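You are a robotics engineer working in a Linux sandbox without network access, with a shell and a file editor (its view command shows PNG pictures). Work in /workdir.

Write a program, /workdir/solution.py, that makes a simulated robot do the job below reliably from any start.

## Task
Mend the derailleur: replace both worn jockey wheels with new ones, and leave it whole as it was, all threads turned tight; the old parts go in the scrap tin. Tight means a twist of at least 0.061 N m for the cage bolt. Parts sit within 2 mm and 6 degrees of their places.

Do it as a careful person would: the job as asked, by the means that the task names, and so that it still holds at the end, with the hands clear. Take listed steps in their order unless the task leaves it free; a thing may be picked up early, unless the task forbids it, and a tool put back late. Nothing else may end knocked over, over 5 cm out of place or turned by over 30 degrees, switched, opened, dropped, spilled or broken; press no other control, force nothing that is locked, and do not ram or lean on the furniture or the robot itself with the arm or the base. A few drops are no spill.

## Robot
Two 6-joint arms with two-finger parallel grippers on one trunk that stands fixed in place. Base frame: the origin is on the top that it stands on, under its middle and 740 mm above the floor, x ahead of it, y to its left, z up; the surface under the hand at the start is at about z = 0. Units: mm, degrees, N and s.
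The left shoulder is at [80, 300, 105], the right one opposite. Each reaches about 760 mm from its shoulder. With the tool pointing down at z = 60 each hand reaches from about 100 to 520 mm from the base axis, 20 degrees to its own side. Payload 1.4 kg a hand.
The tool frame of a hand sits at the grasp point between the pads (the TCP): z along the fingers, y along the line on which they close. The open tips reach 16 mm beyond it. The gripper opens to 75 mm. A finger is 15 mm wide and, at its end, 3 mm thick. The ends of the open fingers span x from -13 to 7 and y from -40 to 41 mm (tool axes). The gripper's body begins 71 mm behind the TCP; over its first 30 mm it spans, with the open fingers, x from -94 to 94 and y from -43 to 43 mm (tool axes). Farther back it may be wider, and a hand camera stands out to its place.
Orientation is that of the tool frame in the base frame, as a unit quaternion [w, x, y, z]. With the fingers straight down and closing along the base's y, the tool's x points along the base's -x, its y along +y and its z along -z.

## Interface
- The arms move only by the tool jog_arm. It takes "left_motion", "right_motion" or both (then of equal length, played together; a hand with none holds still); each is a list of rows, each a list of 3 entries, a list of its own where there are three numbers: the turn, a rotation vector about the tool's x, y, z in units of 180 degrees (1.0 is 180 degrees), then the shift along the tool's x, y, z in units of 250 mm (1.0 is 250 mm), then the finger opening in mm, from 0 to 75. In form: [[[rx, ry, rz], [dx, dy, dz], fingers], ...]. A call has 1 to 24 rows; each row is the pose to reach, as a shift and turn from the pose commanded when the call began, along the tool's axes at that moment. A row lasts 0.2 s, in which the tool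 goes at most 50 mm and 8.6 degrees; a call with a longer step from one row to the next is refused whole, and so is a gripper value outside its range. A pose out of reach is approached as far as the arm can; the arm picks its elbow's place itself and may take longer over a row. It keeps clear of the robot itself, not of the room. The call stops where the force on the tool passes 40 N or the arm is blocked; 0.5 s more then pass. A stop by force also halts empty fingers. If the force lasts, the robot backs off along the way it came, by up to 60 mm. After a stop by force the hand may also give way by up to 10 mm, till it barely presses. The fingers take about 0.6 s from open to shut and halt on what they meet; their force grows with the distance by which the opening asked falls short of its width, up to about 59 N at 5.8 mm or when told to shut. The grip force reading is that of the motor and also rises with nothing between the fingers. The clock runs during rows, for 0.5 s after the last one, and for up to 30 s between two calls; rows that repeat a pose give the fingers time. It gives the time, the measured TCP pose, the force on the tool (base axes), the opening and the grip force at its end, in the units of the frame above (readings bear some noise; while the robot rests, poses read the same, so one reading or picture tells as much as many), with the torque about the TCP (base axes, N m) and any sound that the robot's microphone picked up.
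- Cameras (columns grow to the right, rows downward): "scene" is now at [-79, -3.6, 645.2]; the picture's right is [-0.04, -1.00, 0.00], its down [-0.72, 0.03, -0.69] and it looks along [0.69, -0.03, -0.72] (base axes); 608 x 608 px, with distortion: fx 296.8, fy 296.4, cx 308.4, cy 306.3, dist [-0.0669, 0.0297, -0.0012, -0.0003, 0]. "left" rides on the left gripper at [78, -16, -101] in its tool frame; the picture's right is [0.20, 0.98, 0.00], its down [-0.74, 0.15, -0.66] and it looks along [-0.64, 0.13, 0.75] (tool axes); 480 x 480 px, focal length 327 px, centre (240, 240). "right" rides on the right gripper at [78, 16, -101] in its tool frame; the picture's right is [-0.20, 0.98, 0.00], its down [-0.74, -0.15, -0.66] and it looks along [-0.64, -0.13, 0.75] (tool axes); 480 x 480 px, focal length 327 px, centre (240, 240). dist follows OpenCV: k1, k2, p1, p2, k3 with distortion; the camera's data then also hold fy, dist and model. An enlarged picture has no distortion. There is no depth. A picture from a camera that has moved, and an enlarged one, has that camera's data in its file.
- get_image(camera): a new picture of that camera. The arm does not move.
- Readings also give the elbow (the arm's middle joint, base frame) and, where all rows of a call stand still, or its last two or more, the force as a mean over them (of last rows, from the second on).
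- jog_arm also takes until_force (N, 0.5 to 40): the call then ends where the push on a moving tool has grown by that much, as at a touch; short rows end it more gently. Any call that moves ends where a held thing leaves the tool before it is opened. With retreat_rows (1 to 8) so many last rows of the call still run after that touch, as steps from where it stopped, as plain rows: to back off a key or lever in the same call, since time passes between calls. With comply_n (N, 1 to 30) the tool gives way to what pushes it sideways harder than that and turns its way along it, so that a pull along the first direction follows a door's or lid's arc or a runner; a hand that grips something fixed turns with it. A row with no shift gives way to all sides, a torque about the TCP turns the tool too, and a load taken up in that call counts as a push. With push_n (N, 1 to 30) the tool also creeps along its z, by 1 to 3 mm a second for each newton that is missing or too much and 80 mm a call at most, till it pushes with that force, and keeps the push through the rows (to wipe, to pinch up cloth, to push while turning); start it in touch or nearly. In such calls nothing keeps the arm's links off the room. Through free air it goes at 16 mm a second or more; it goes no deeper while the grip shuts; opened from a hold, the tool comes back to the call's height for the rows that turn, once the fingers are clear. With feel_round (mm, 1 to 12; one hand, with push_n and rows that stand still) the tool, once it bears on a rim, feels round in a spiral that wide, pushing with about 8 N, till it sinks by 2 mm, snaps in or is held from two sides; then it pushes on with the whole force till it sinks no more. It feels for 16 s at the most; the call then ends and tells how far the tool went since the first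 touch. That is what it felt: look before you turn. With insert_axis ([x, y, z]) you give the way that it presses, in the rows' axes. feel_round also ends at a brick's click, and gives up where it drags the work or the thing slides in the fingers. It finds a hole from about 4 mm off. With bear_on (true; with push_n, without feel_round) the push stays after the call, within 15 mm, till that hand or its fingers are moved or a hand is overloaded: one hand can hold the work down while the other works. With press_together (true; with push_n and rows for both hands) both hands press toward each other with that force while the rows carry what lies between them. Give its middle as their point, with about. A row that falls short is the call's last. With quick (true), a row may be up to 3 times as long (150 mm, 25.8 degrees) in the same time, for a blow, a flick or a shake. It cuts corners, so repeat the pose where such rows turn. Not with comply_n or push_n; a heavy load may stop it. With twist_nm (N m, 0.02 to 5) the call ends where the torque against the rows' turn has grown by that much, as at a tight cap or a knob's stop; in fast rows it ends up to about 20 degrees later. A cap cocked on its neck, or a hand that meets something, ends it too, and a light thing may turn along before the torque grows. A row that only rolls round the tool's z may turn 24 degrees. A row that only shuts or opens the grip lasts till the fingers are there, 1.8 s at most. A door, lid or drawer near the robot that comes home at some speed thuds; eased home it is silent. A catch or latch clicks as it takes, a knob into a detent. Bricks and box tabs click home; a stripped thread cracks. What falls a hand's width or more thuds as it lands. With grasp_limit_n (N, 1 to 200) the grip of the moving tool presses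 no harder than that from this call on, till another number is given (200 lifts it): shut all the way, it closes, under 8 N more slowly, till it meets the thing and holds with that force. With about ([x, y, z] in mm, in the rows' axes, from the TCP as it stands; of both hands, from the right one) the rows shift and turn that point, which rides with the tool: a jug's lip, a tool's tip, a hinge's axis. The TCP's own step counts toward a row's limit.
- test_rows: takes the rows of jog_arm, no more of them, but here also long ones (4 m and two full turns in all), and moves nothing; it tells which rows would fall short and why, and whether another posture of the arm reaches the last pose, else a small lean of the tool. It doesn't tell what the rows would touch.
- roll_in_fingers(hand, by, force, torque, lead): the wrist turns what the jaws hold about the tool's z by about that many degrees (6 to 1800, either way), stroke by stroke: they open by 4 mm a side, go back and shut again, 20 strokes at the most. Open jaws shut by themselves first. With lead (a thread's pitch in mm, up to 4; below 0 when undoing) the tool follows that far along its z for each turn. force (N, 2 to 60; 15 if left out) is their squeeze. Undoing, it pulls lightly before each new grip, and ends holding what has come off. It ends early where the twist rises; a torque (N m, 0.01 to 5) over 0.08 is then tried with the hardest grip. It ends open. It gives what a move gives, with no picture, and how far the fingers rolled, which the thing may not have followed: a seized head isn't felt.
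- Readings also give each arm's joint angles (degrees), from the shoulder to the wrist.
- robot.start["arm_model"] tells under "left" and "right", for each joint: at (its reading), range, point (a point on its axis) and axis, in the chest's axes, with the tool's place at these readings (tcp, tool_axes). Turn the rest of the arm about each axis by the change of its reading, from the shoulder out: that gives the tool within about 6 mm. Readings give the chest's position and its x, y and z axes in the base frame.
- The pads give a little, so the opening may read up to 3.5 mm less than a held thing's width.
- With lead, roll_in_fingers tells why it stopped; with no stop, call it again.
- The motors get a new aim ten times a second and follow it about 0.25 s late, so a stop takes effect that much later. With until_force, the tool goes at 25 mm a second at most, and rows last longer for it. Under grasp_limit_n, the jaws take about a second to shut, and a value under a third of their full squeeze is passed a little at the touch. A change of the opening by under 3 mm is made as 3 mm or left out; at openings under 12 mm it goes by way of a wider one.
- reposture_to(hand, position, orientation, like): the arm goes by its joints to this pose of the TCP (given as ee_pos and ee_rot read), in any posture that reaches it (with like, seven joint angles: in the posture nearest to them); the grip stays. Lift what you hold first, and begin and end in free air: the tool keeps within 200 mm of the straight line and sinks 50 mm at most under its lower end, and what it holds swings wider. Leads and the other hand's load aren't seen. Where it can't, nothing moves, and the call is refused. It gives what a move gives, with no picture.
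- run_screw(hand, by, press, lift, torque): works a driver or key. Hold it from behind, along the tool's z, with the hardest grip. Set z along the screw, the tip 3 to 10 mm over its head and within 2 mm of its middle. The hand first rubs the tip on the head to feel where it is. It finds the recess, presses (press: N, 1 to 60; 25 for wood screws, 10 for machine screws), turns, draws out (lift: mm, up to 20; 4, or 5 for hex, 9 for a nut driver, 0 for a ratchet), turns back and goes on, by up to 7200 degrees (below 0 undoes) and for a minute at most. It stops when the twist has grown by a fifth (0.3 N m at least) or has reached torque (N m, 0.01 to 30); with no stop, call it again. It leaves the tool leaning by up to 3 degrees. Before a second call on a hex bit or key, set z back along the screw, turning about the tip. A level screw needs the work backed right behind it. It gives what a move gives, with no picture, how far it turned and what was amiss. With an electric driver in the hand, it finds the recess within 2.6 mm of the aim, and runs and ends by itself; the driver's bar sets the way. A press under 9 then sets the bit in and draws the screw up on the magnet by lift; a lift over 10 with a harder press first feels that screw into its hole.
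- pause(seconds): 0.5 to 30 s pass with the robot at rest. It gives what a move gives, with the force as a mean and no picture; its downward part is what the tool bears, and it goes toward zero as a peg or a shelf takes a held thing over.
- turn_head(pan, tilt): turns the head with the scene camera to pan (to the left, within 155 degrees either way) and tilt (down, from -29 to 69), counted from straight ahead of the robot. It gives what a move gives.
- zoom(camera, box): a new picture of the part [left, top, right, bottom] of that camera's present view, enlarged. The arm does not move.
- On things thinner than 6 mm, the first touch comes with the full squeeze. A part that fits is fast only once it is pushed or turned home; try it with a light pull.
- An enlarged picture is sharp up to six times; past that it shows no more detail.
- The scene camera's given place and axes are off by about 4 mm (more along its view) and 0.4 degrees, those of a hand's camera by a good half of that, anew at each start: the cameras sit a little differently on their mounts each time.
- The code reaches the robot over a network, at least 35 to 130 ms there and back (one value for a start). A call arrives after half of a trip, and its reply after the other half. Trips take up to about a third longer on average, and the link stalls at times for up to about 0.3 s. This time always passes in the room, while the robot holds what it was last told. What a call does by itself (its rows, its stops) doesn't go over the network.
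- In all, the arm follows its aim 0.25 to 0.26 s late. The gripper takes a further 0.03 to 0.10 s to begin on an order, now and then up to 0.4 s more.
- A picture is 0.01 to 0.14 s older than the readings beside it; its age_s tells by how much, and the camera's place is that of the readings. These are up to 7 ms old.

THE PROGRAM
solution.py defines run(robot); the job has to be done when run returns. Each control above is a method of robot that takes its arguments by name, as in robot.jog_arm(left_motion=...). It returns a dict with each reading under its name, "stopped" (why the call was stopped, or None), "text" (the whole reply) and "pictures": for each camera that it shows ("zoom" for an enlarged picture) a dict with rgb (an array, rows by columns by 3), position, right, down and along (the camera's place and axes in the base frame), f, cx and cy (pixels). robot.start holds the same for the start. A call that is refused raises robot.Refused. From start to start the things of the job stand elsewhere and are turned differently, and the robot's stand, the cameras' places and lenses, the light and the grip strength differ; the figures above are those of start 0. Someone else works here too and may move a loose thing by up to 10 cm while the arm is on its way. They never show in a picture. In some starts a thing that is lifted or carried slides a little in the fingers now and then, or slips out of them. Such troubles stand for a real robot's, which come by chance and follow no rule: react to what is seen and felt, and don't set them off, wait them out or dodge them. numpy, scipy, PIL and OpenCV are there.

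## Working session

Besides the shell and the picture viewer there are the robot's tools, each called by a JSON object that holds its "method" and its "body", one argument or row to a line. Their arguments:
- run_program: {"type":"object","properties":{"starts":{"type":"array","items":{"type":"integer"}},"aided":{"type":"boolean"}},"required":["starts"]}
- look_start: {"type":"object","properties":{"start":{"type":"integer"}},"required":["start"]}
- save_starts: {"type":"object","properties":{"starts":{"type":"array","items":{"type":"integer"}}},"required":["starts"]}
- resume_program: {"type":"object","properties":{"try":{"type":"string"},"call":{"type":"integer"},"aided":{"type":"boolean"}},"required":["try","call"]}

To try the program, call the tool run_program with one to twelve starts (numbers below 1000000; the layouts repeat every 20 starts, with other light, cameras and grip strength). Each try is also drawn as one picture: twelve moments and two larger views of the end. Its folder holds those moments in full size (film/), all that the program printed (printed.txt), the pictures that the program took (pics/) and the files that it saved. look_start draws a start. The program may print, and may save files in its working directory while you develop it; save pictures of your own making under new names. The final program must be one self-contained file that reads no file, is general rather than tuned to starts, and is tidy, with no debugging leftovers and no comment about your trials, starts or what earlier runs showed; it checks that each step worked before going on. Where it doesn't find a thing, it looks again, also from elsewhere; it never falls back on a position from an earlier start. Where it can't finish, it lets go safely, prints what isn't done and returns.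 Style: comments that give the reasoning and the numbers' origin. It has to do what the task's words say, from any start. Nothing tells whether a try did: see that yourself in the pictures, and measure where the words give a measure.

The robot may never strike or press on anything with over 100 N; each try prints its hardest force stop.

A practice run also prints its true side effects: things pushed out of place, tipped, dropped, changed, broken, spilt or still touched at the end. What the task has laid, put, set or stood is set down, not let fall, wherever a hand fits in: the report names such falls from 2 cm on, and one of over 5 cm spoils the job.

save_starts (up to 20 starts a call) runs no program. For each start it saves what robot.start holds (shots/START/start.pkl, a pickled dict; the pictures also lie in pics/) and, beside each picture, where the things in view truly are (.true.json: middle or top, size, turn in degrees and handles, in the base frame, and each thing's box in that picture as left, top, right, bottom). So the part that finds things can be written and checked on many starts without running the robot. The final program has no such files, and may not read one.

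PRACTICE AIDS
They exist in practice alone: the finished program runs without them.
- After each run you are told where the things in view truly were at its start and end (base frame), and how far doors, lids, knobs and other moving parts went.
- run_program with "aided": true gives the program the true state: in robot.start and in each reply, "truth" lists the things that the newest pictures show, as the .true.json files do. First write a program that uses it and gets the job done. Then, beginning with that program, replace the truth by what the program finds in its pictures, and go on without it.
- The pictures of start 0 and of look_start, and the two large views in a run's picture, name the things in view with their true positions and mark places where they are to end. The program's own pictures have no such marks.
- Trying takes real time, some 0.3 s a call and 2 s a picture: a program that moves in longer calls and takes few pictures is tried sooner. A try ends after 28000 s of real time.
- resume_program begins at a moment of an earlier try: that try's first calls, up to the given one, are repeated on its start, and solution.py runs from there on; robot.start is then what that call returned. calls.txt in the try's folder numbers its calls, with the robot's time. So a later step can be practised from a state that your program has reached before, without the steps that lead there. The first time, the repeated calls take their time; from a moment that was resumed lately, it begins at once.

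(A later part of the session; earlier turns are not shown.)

```bash
cd /workdir/dev; cat p6_job.py devhooks.py; echo ------; cat e16.py; echo -----; cat e17.py; echo -----; cat e18.py; echo ----; cat lib3.py; cat t19.py t20.py
```

```text
# ----------------------------------------------------------------------------------------------
# The job.
# ----------------------------------------------------------------------------------------------
def up(z):
    return vec(0, 0, z)


LEAD = 0.8 / 360  # an M5 thread's rise in mm for each degree
THREAD = 2200.0   # degrees from tight to free: 4.9 mm of thread are in the post


@dataclass
class Seat:
    """Where a part is to go; rise is how much higher it stands when it lands beside its hole or pin."""
    pose: Pose
    rise: float = 0.0


class Job:
    def __init__(self, robot):
        self.robot, self.bench, self.working = robot, Bench(robot), None
        self.hands = self.bench.hands
        self.out = [0.0, 0.0]  # degrees by which each bolt is undone

    # -- getting ready --------------------------------------------------------------------------
    def prepare(self):
        for hand in self.hands:
            fit = find_mount(self.robot.start["pictures"][hand.side], hand.side, hand.width)
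            say("mount", hand.side, fit.agreeing, round(fit.share, 2), fit.pose.p - hand.mount.p)  # DEV
            hand.mount = fit.pose
        self.bench.survey()
        for hand in self.hands:
            self.park(hand)
        self.find_tin()
        for hand in reversed(self.hands):
            self.use(hand)

    def park(self, hand):
        """Beside the board's end, out of the other arm's way and of the head's view."""
        place = vec(220, 340 if hand.side == "left" else -340, 140)
        hand.travel(self.bench.board.inverse() @ Pose(place, pointing_down(0)))

    def use(self, hand):
        """Only one hand is over the board at a time; it first learns how its readings err there."""
        if self.working not in (None, hand):
            self.park(self.working)
        self.working = hand
        if hand.seen_at is None:
            seen, side = 0, 1 if hand.side == "left" else -1
            for x, y, roll in ((-70, 70, 0), (-50, 40, 50), (-90, 110, -30), (-40, 120, 0), (-90, 0, 30)):
                place = vec(x, side * y, 100)
                hand.travel(hand.at(place, hand.bearing(place) - side * roll))
                seen += hand.look() is not None
                if seen == 2:
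                    return
            raise Trouble("the %s hand's camera does not find the board" % hand.side)

    def look(self, hand):
        """A look that must succeed: where it fails, the hand rises a little and looks again."""
        for _ in range(3):
            view = hand.look()
            if view:
                return view
            hand.move(hand.pose.shifted(z=12), 60)
        raise Trouble("the %s hand lost sight of the board" % hand.side)

    def find_tin(self):
        if not self.bench.see_tin(self.bench.survey()):
            raise Trouble("the scrap tin is not to be seen")

    # -- choosing a hand and its heading --------------------------------------------------------
    def approach(self, hand, part, pose, lift=6.0):
        """The best heading for a hand at a part's pose, and its cost; over 4 will not do."""
        kind, bearing, obstacles = part.kind, hand.bearing(pose.p), self.bench.obstacles(but=[part])
        if kind is PLATE:
            yaws = [yaw for yaw in (pose.yaw - 90, pose.yaw + 90) if abs(wrap(yaw - bearing)) < 112]
        else:
            yaws = bearing + np.arange(-100, 101, 10)
        best, outline = (np.inf, None), hand_outline(kind.opening)
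        for yaw in yaws:
            tool = tips_at(pose.p, pose.p[2] + kind.tips, yaw)
            room, headroom = (room_between(tool(outline), solids) for solids in (obstacles, self.bench.tall()))
            cost = (hand.lean(tool.shifted(z=lift)) + 0.2 * max(0, 5 - room) + 2 * max(0, -room)
                    + 0.03 * max(0, 30 - headroom) + abs(wrap(yaw - bearing)) / 150)
            best = min(best, (cost, wrap(yaw)))
        return best

    def choose(self, part, seats):
        """The cheapest way of taking a part to one of some seats: cost, hand, seat and two headings."""
        ways = []
        for hand in self.hands:
            cost, yaw = self.approach(hand, part, part.pose)
            for seat in seats:
                cost_there, yaw_there = self.approach(hand, part, seat.pose, seat.rise + 2)
                ways.append((cost + cost_there + 0.5 * (hand is not self.working), hand, seat, yaw, yaw_there))
        way = min(ways, key=lambda way: way[0])
        say("choose", part.name, [round(w[0], 1) for w in ways], way[1].side, way[2].pose.p, way[3:])  # DEV
        return way

    def sweep(self, hand, place):
        """The widest range of headings, up to half a turn, over which a hand stands upright on a bolt."""
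        yaws, best, run = hand.bearing(np.r_[place, 0]) + np.arange(-110, 111, 10), [0], []
        for yaw in yaws:
            run = run + [yaw] if hand.lean(tips_at(place, PLATE_Z + 8, yaw)) < 2.5 else []
            best = max(best, run, key=len)
        middle, half = (best[0] + best[-1]) / 2, min(90.0, max(0.0, (best[-1] - best[0]) / 2 - 5))
        return middle - half, middle + half

    # -- seeing parts ---------------------------------------------------------------------------
    def see(self, hand, part, shift=2.0, wide=None):
        """Finds a lying part again, near where it was and at the same height."""
        kind = part.kind
        view = hand.zoom(part.pose.p, kind.radius + 8)
        fit = find_part(view, kind.shape, part.pose, spread_of((shift, shift, 0.3), (0.7, 0.7, 4)), (), kind.turns, wide)
        note_fit(part.name, view, fit, part.pose)  # DEV
        if fit.share < 0.4:
            raise Lost(part, "is not where it was")
        part.pose = fit.pose

    def see_load(self, hand):
        """Finds how the load sits in the fingers now: it can slide and swing between the pads."""
        part, tool = hand.load, hand.pose
        view = hand.zoom(hand.place + up(part.kind.top / 2), part.kind.radius + 8)
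        tool = hand.pose
        axes = block_diag(tool.R, tool.R)
        fit = max((find_part(view, part.kind.shape, tool @ hand.grip, axes @ part.kind.slide @ axes.T, wide=wide)
                   for wide in (None, 2.5)), key=lambda fit: fit.agreeing)
        note_fit("held " + part.name, view, fit, tool @ hand.grip)  # DEV
        if fit.share > 0.4:
            hand.grip = tool.inverse() @ fit.pose

    def see_post(self, hand, index):
        guess = level(self.bench.posts[index], POST_TOP)
        view = hand.zoom(guess.p, 14)
        fit = find_part(view, POST, guess, spread_of((1.5, 1.5, 0.01), 0.01), wide=3)
        note_fit("post %d" % index, view, fit, guess)  # DEV
        if fit.share < 0.5:
            raise Trouble("a post of the cage is not bare")
        self.bench.posts[index] = fit.pose.p[:2]

    # -- taking and putting ---------------------------------------------------------------------
    def take(self, hand, part, yaw):
        kind = part.kind

        def over(rise):
            place = part.pose.p + up(max(kind.tips, MAT_Z - part.pose.p[2]) + rise)
            return hand.at(place, yaw + wrap(part.pose.yaw + 90 - yaw, 180) if kind is PLATE else yaw)

        clear = kind.top - kind.tips + 2
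        hand.travel(over(clear + 6), kind.opening)
        self.look(hand)
        if kind in (NEW, PLATE):
            self.see(hand, part, 4, wide=9)
        hand.move(over(clear), 30)
        hand.settle(over(clear), 1.2, (-2, 2))
        hand.move(over(0), 25)
        hand.settle(over(0), 1.0, (-0.9, 0.9), 1.5)
        self.shut(hand, part)
        self.hold(hand, part)
        hand.move(hand.pose.shifted(z=13), 20)

    def shut(self, hand, part):
        hand.fingers(0, grasp_limit_n=part.kind.squeeze)
        if abs(hand.width - part.kind.width) > 2:
            show(hand, "bad width")  # DEV
            hand.fingers(part.kind.opening)
            raise Lost(part, "is not between the fingers")

    def hold(self, hand, part):
        """Notes how a part sits in the shut fingers, while it still lies at a known height."""
        hand.look()
        if part.kind in (NEW, PLATE):
            self.see(hand, part, wide=2)
        hand.load, hand.grip = part, hand.pose.inverse() @ part.pose
        if part.kind is BOLT:
            hand.grip.p[1] = 0.0
        show(hand, "holds %s %s" % (part.name, hand.grip.p))  # DEV

    def heading(self, hand, seat, yaw):
        """The heading near yaw at which the load lies as its seat does."""
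        if hand.load.kind is not PLATE:
            return yaw
        return yaw + wrap(seat.pose.yaw - (hand.at(seat.pose.p, yaw) @ hand.grip).yaw, 180)

    def insert(self, hand, seat, yaw):
        """Lowers the load onto its pin or into its hole.

        Sight and arm are good to some 0.6 mm, about the play that there is, and the wrist is too soft to
        rub the load along the rim.  So it is set down lightly, and lifted to a spot nearby till it sinks.
        """
        rim, enough = seat.pose.p + up(seat.rise), min(2.0, 0.6 * seat.rise)

        def over(aim, rise=0.0):
            return hand.at(rim + np.r_[aim, rise], self.heading(hand, seat, yaw))

        for radius, count in ((0, 2), (0.7, 5), (0, 1), (1.3, 8), (0.7, 5), (2.0, 12)):
            hand.move(over((0, 0), hand.load.kind.hover), 30)
            self.look(hand)
            self.see_load(hand)
            hand.move(over((0, 0), 2.5), 25)
            hand.settle(over((0, 0)), 0.7, (1, 4), 0.6)
            hand.look()
            for aim in ring(0, 0, radius, count):
                hand.settle(over(aim), 0.35, (1, 4), 0.4 if hand.load.kind is PLATE else 3)
                hand.dip(rim[2] - enough - 2)
                say("   hop", hand.load.name, aim, hand.place - rim, "F %.0f t %.0f" % (hand.force[2], hand.reply["time"]))  # DEV
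                if rim[2] - hand.place[2] > enough:
                    hand.follow(hand.line(over(hand.place[:2] - rim[:2], -seat.rise - 1.5), 12))
                    hand.look()
                    say("  home", hand.load.name, hand.place - seat.pose.p)  # DEV
                    if hand.place[2] - seat.pose.p[2] < min(3.0, 0.45 * seat.rise):
                        return
                    hand.move(over(aim, 2.5), 15)
                else:
                    hand.dip(rim[2] + 2.5, rest=True)
        raise Trouble("the %s does not go into its place" % hand.load.name)

    def put(self, hand, seat, yaw):
        part = hand.load
        hand.travel(hand.at(seat.pose.p + up(seat.rise + part.kind.hover), self.heading(hand, seat, yaw)))
        if seat.rise:
            self.insert(hand, seat, yaw)
        else:
            hand.look()
            hand.settle(hand.at(seat.pose.p + up(4), self.heading(hand, seat, yaw)), 1.5, (-2, 2))
            hand.move(hand.at(seat.pose.p - up(1), self.heading(hand, seat, yaw)), 20)
        self.release(hand, seat.pose.p[2])

    def release(self, hand, z):
        part, pose = hand.load, hand.pose @ hand.grip
        hand.load, part.pose = None, level(pose.p, z, pose.yaw)
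        hand.fingers(part.kind.width + 11)
        hand.move(hand.pose.shifted(z=part.kind.top - part.kind.tips + 8), 40)

    def carry(self, part, seats, posts=()):
        cost, hand, seat, yaw, yaw_there = self.choose(part, seats())
        self.use(hand)
        if posts:
            hand.travel(hand.at(seat.pose.p + up(POST_TOP + 14 - seat.pose.p[2]), yaw_there), 62)
            self.look(hand)
            for index in posts:
                self.see_post(hand, index)
            seat = seats()[0]
        self.take(hand, part, yaw)
        self.put(hand, seat, yaw_there)
        check(self, hand, part)  # DEV

    # -- the bolts ------------------------------------------------------------------------------
    def bolt_hand(self, index):
        """The hand that turns a bolt in the fewest strokes, of those that reach its hole in the holder."""
        ways = []
        for hand in self.hands:
            low, high = self.sweep(hand, self.bench.posts[index])
            cost, yaw = self.approach(hand, self.bench.bolts[index], level(HOLES[index], HOLDER_TOP - 8), 10)
            ways.append((cost - (high - low) / 40 + 0.5 * (hand is not self.working), hand, low, high, yaw))
        say("bolt hand", [(w[1].side, np.array([w[0], *w[2:]])) for w in ways])  # DEV
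        return min(ways, key=lambda way: way[0])[1:]

    def tips_on(self, out):
        """The fingertips' height on a bolt that is so many degrees out: on its head, clear of the plate."""
        return PLATE_Z + 2.0 + np.clip(LEAD * out, 0.0, 4.0)

    def strokes(self, hand, index, yaws, target):
        """Turns a bolt, stroke by stroke between two headings, till it is target degrees out; ends holding it."""
        bolt, sweep, first = self.bench.bolts[index], yaws[1] - yaws[0], True
        while (target - self.out[index]) * sweep > 0:
            heights = [self.tips_on(self.out[index] + turned) for turned in (0, sweep)]
            self.regrip(hand, bolt, heights[0], yaws[0], first)
            hand.follow(self.arc(bolt.pose.p, heights, yaws), rest=False)
            show(hand, "stroke %d" % self.out[index])  # DEV
            if first:
                hand.look()
            self.out[index], first = self.out[index] + sweep, False
        bolt.pose = level(bolt.pose.p, BOLT_Z + LEAD * np.clip(self.out[index], 0, THREAD))

    def let_go(self, hand):
        hand.fingers(BOLT.opening)
        hand.move(hand.pose.shifted(z=12), 40)

    def loosen(self, index, target):
        hand, low, high, _ = self.bolt_hand(index)
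        self.use(hand)
        hand.travel(tips_at(self.bench.posts[index], PLATE_Z + 14, low), BOLT.opening)
        self.strokes(hand, index, (low, high), target)
        return hand

    def unscrew(self, index):
        bolt, yaw = self.bench.bolts[index], self.bolt_hand(index)[3]
        hand = self.loosen(index, THREAD + 200)
        self.hold(hand, bolt)
        hand.move(hand.pose.shifted(z=10), 20)
        self.put(hand, Seat(level(HOLES[index], HOLDER_TOP - 8), 8), yaw)
        check(self, hand, bolt)  # DEV

    # -- the steps ------------------------------------------------------------------------------
    def tin_seats(self, index):
        return [Seat(level(self.bench.tin(vec(25.5 * (2 * index - 1), 0, 0)), MAT_Z + TIN_FLOOR + 4))]

    def plate_seat(self):
        a, b = self.bench.posts
        return [Seat(level((a + b) / 2, PLATE_Z, np.degrees(np.arctan2(a[0] - b[0], b[1] - a[1]))), 2.0)]

# ---- development hooks ----
import pickle, time as _time
np.set_printoptions(precision=2, suppress=True, linewidth=200)
LOOKS = []
VERBOSE = 0
def say(*a):
    with open('dev.txt', 'a') as f: print(*a, file=f)
def draw(view, fits, name):
    im = cv2.resize(view.rgb, None, fx=2, fy=2, interpolation=cv2.INTER_CUBIC)
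    for fit in fits:
        if hasattr(fit, 'pixels'):
            for u, g in zip(fit.pixels, fit.agree):
                cv2.circle(im, tuple(int(v) for v in np.round((u * 2 + .5) * 16)), 22, (0, 255, 0) if g else (255, 0, 255), -1, cv2.LINE_AA, 4)
    cv2.imwrite(name, im[..., ::-1], [cv2.IMWRITE_JPEG_QUALITY, 90])
def note_look(hand, view, fit, guess, chi):
    n = len(LOOKS); tip = hand.mount.inverse()(vec(0, 0, TIP_Z))
    LOOKS.append(dict(side=hand.side, f=view.f, centre=view.centre, p=view.camera.p, R=view.camera.R, mp=hand.mount.p, mR=hand.mount.R, width=hand.width, q=hand.q, t=hand.reply['time'], info=fit.information, n=fit.agreeing, share=fit.share, heading=hand.heading.copy(), bp=hand.bench.board.p, bR=hand.bench.board.R))
    if VERBOSE > 0 or chi < 0 or chi > 20: say('  look', n, hand.side, 't', hand.reply['time'], 'fit', fit.agreeing, round(fit.share, 2), 'tip', fit.pose(tip), 'surprise', fit.pose(tip) - guess(tip), 'yaw %.1f tilt %.1f' % (hand.pose.yaw, hand.pose.tilt), 'chi %.0f' % chi)
    draw(view, [fit], 'look%03d.jpg' % n)
def note_settle(hand, miss, change, urge):
    if VERBOSE > 1: say('    settle', -miss, 'change', change, 'urge', urge.max())
def show(hand, tag=''):
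    r = hand.reply
    say(tag, hand.side[0], 't', r['time'], 'tip', hand.pose(vec(0, 0, TIP_Z)), 'yaw %.1f tilt %.1f' % (hand.pose.yaw, hand.pose.tilt), 'w', hand.width, 'grip', r[hand.side + '_gripper_force'], 'F', hand.force, 'T', r[hand.side + '_wrist_torque'], r['stopped'] or '', extra(r))
def extra(r):
    return ' | '.join(l for l in r['text'].split('\n') if not l.startswith(('left_', 'right_', 'time', 'chest', 'head', 'left joints', 'right joints')))
def truth(robot, *names, cam='scene', box=None):
    r = robot.get_image(camera=cam) if box is None else robot.zoom(camera=cam, box=box)
    for o in r.get('truth', []):
        if 'centre' in o and any(n in o['name'] for n in names): say('   truth', o['name'], o['centre'], o['yaw'], o['tilt'])
SENDS = []
def note_send(hand, batch, options, reply):
    CALLS[1] = reply['time']; q0 = hand.q.copy(); c0 = hand.command_q(); cs = []; c = c0
    for b in batch: c = hand.joints_at(b, c); cs.append(c)
    hand.read(reply)
    SENDS.append(dict(side=hand.side, q0=q0, c0=c0, cs=np.array(cs), q1=hand.q.copy(), t=reply['time'], opt=options, w=hand.width, F=hand.force, T=reply[hand.side + '_wrist_torque'], stopped=reply['stopped']))
def save():
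    pickle.dump(SENDS, open('sends.pkl', 'wb'))
    pickle.dump(LOOKS, open('looks.pkl', 'wb'))

CALLS = [0, 0]
class Counted:
    def __init__(self, robot): self._r = robot; self.start = robot.start; self.Refused = robot.Refused
    def __getattr__(self, name):
        f = getattr(self._r, name)
        def g(**k):
            r = f(**k); CALLS[0] += 1
            if 'truth' in r: self.truth = r['truth']
            return r
        return g
def checkpoint(name, robot, obj):
    class P(pickle.Pickler):
        def persistent_id(self, o):
            if o is robot: return 'robot'
            if isinstance(o, type) and globals().get(o.__name__) is o and o.__module__ == Pose.__module__: return o.__name__
            for k in ('NEW', 'WORN', 'PLATE', 'BOLT'):
                if o is globals()[k]: return k
    with open('ck_%s.pkl' % name, 'wb') as f: P(f).dump((CALLS[0], obj))
    say('CHECKPOINT', name, 'call', CALLS[0])
def restore(path, robot):
    class U(pickle.Unpickler):
        def persistent_load(self, i): return robot if i == 'robot' else globals()[i]
    CALLS[0], obj = U(open(path, 'rb')).load()
    return obj
FITS = []
def note_fit(name, view, fit, guess=None):
    n = len(FITS)
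    FITS.append(dict(name=name, rgb=cv2.imencode('.png', view.rgb)[1], f=view.f, centre=view.centre, cp=view.camera.p, cR=view.camera.R, hidden=np.packbits(view.hidden), ratio=view.mat_ratio, p=fit.pose.p, R=fit.pose.R, gp=guess and guess.p, gR=guess and guess.R))
    d = guess.step_to(fit.pose) if guess else np.zeros(6)
    say('  fit', n, name, fit.agreeing, round(fit.share, 2), fit.pose.p, 'yaw %.1f tilt %.1f' % (fit.pose.yaw, fit.pose.tilt), 'moved', d[:3], np.degrees(d[3:]))
    draw(view, [fit], 'fit%03d.jpg' % n)
def check(job, hand, part):
    r = job.robot.get_image(camera=hand.side); b = job.bench.board.p
    key = {id(NEW): 'red', id(WORN): 'worn', id(PLATE): 'plate', id(BOLT): 'bolt'}[id(part.kind)]
    say('DONE', part.name, part.pose.p, 't', hand.reply['time'], 'calls', CALLS[0], [(o['centre'], o['yaw'], o['tilt']) for o in r.get('truth', []) if 'centre' in o and key in o['name']])
_save0 = save
def save():
    _save0(); pickle.dump(FITS, open('fits.pkl', 'wb'))
------
def run(robot):
    robot = Counted(robot)
    try:
        job = Job(robot); B = job.bench; job.prepare()
        job.let_go(job.loosen(0, 1050))
        job.unscrew(1); job.unscrew(0)
        checkpoint('bolts', robot, job)
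        job.carry(B.plate, lambda: [Seat(level(RAILS, RAIL_TOP + 3))])
        for i in (0, 1): job.carry(B.worn[i], lambda: job.tin_seats(i))
        checkpoint('bare', robot, job)
        for i in (0, 1): job.carry(B.new[i], lambda: [Seat(level(B.posts[i], WHEEL_Z), 10)], [i])
        checkpoint('wheels', robot, job)
        job.carry(B.plate, job.plate_seat, [0, 1])
        checkpoint('plated', robot, job)
    finally: save()
-----
def strokes(job, hand, index, yaws, n, out, first=False, **opt):
    bolt = job.bench.bolts[index]; sweep = yaws[1] - yaws[0]
    for k in range(n):
        if not (first and k == 0):
            back = yaws[0] - (yaws[1] + wrap(hand.pose.yaw - yaws[1]))
            hand.roll(back if abs(wrap(hand.pose.yaw - yaws[0])) > 20 else 0, BOLT.opening)
            if k < 2: job.look(hand)
            hand.settle(tips_at(job.bench.posts[index], job.tips_on(out), yaws[0]), 1.5, (-.9, .9), 8)
        p0 = hand.pose(vec(0, 0, TIP_Z))
        hand.roll(sweep, 0, **opt); out += sweep
        show(hand, 'stroke %d from %s lag %.2f' % (out, p0, (hand.command_q() - hand.q)[5]))
    return out
def run(robot):
    global VERBOSE
    robot = Counted(robot); VERBOSE = 2
    try:
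        job = restore('/workdir/runs/023_start0/ck_plated.pkl', robot); B = job.bench
        for h in B.hands: h.doubt = np.full(6, .1 ** 2); h.command = h.arm.forward(h.command_q() - h.sag)[0]
        hand, low, high, yaw = job.bolt_hand(0); bolt = B.bolts[0]; say(hand.levers())
        job.take(hand, bolt, yaw)
        seat = Seat(level(B.posts[0], BOLT_Z + LEAD * THREAD), 3.1)
        hand.travel(hand.at(seat.pose.p + up(15), high))
        for k in range(4):
            job.insert(hand, seat, high)
        VERBOSE = 0
        truth(robot, 'bolt', 'plate', 'cage derail', cam=hand.side)
        hand.load = None
        out = strokes(job, hand, 0, (high, low), 3, THREAD, True); truth(robot, 'bolt', 'plate', cam=hand.side)
        out = strokes(job, hand, 0, (high, low), 8, out); truth(robot, 'bolt', 'plate', cam=hand.side)
        out = strokes(job, hand, 0, (high, low), 6, out); truth(robot, 'bolt', 'plate', 'cage derail', cam=hand.side)
        job.let_go(hand); hand.zoom(vec(*B.posts[0], 60), 15)
    finally: save()
-----
def run(robot):
    robot = Counted(robot); D = []
    try:
        job = Job(robot); B = job.bench; B.survey(); H = job.hands[0]
        H.travel(tips_at((-60, -60), 90, 40)); c0 = H.command; q0 = H.command_q(); r0 = H.reading
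        def log(tag):
            D.append((tag, H.q.copy(), H.command_q(), H.reading.p, H.command.p))
            say(tag, 'cmd', H.command.p - c0.p, 'read', H.reading.p - r0.p, 'q-c', H.q - H.command_q())
        for k in range(24):
            c = H.arm.forward(q0 + np.eye(6)[SWING] * (0.7 if k % 2 else -0.7))[0]; H.send([c, c, c, c0]); log('swing')
        for k in range(12):
            c = c0.shifted(x=0.02 * (k % 2)); H.send([c] * 2); log('tiny')
        for k in range(12):
            c = c0.shifted(z=1.0 * (k % 2)); H.send([c] * 2); log('z1')
        for x in [*np.arange(0, 6, .5), *np.arange(6, -4, -.5)]:
            H.send([c0.shifted(y=x)] * 2); log('stair')
    finally: pickle.dump(D, open('D.pkl', 'wb'))
----
exec(open('/workdir/dev/lib2.py').read())
exec(open('/workdir/dev/p4_hand.py').read())
def shot(s):
    st=pickle.load(open(f'/workdir/shots/{s}/start.pkl','rb')); p=dict(st['pictures']['scene']); j=json.load(open(f'/workdir/shots/{s}/pics/000_scene.json'))
    K=np.array([[p['f'],0,p['cx']-.5],[0,j.get('fy',p['f']),p['cy']-.5],[0,0,1]]); K2=K.copy(); K2[1,1]=p['f']
    p['rgb']=cv2.undistort(p['rgb'],K,np.array(j['dist']),None,K2)
    T=json.load(open(f'/workdir/shots/{s}/pics/000_scene.true.json'))['things']
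    return p,T
def fit_view(run, n):
    f=pickle.load(open(f'/workdir/runs/{run}/fits.pkl','rb'))[n]
    rgb=cv2.imdecode(f['rgb'],-1)
    v=View(dict(rgb=rgb,f=f['f'],cx=f['centre'][0]+.5,cy=f['centre'][1]+.5),Pose(f['cp'],f['cR']),f['ratio'])
    v.hidden=np.unpackbits(f['hidden'])[:v.hidden.size].reshape(v.hidden.shape)>0
    return v,Pose(f['p'],f['R']),(Pose(f['gp'],f['gR']) if f['gp'] is not None else None)
def draw(view, fits, name):
    im = cv2.resize(view.rgb, None, fx=2, fy=2, interpolation=cv2.INTER_CUBIC)
    for fit in fits:
        if hasattr(fit, 'pixels'):
            for u, g in zip(fit.pixels, fit.agree):
                cv2.circle(im, tuple(int(v) for v in np.round((u * 2 + .5) * 16)), 22, (0, 255, 0) if g else (255, 0, 255), -1, cv2.LINE_AA, 4)
    cv2.imwrite(name, im[..., ::-1])
exec(open('/workdir/dev/lib3.py').read())
d='/workdir/runs/027_start0/pics/'
fs=sorted(glob.glob(d+'*_right.json'))
board=Pose((335,-55,0)); prev=None; mount=nominal_mount('right').shifted(.6,3.08,.7)
solids=FIXTURES+DERAILLEUR; others=DRIVER+[box(-66,-14,-62,62,46,63,VAGUE),box(-100,-40,115,260,20,30,VAGUE)]
rows=[]
for f in fs[1:]:
    j=json.load(open(f)); j['rgb']=cv2.imread(f[:-4]+'png')[...,::-1].copy()
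    cam=board.inverse()@camera_of(j); tool=cam@nominal_mount('right').inverse()
    v=View(j,tool@mount if prev is None else prev); v.hide_fingers(v.camera@mount.inverse(),75)
    fit=find_camera(v,solids,others,spread_of(10,4),prev is None)
    if fit.agreeing<100: print(f,fit.agreeing,fit.share); continue
    fit=find_camera(v,solids,others,spread_of(10,4),False)
    prev=fit.pose; t=fit.pose@mount.inverse()
    rows.append(np.r_[tool(vec(0,0,15)),t(vec(0,0,15)),cam.p,fit.pose.p]); 
    r=rows[-1]-rows[0]; print(os.path.basename(f),fit.agreeing,'tip read',r[:3],'seen',r[3:6],'diff',r[3:6]-r[:3],'| cam diff',r[9:]-r[6:9])
exec(open('/workdir/dev/lib3.py').read())
ims=[]
for run,n in (('025_start0',0),('023_start0',3),('023_start0',7)):
    v,p,g=fit_view(run,n)
    c=v.project(g.p+vec(0,0,6)); x0,y0=(c-90).astype(int)
    im=cv2.resize(v.rgb[y0:y0+180,x0:x0+180],None,fx=4,fy=4,interpolation=cv2.INTER_CUBIC) if v.f<1500 else cv2.resize(v.rgb[max(0,y0-30):y0+210,x0-30:x0+210],(720,720),interpolation=cv2.INTER_CUBIC)
    print(v.f, v.rgb.shape, g.p, g.tilt, v.camera.p-g.p)
    ims.append(im)
f=sorted(glob.glob('/workdir/runs/025_start0/pics/*zoom.png'))[-1]
ims.append(cv2.resize(cv2.imread(f)[...,::-1],(720,720),interpolation=cv2.INTER_CUBIC))
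cv2.imwrite('/workdir/pics/a.png',np.vstack([np.hstack(ims[:2]),np.hstack(ims[2:])])[...,::-1])
```

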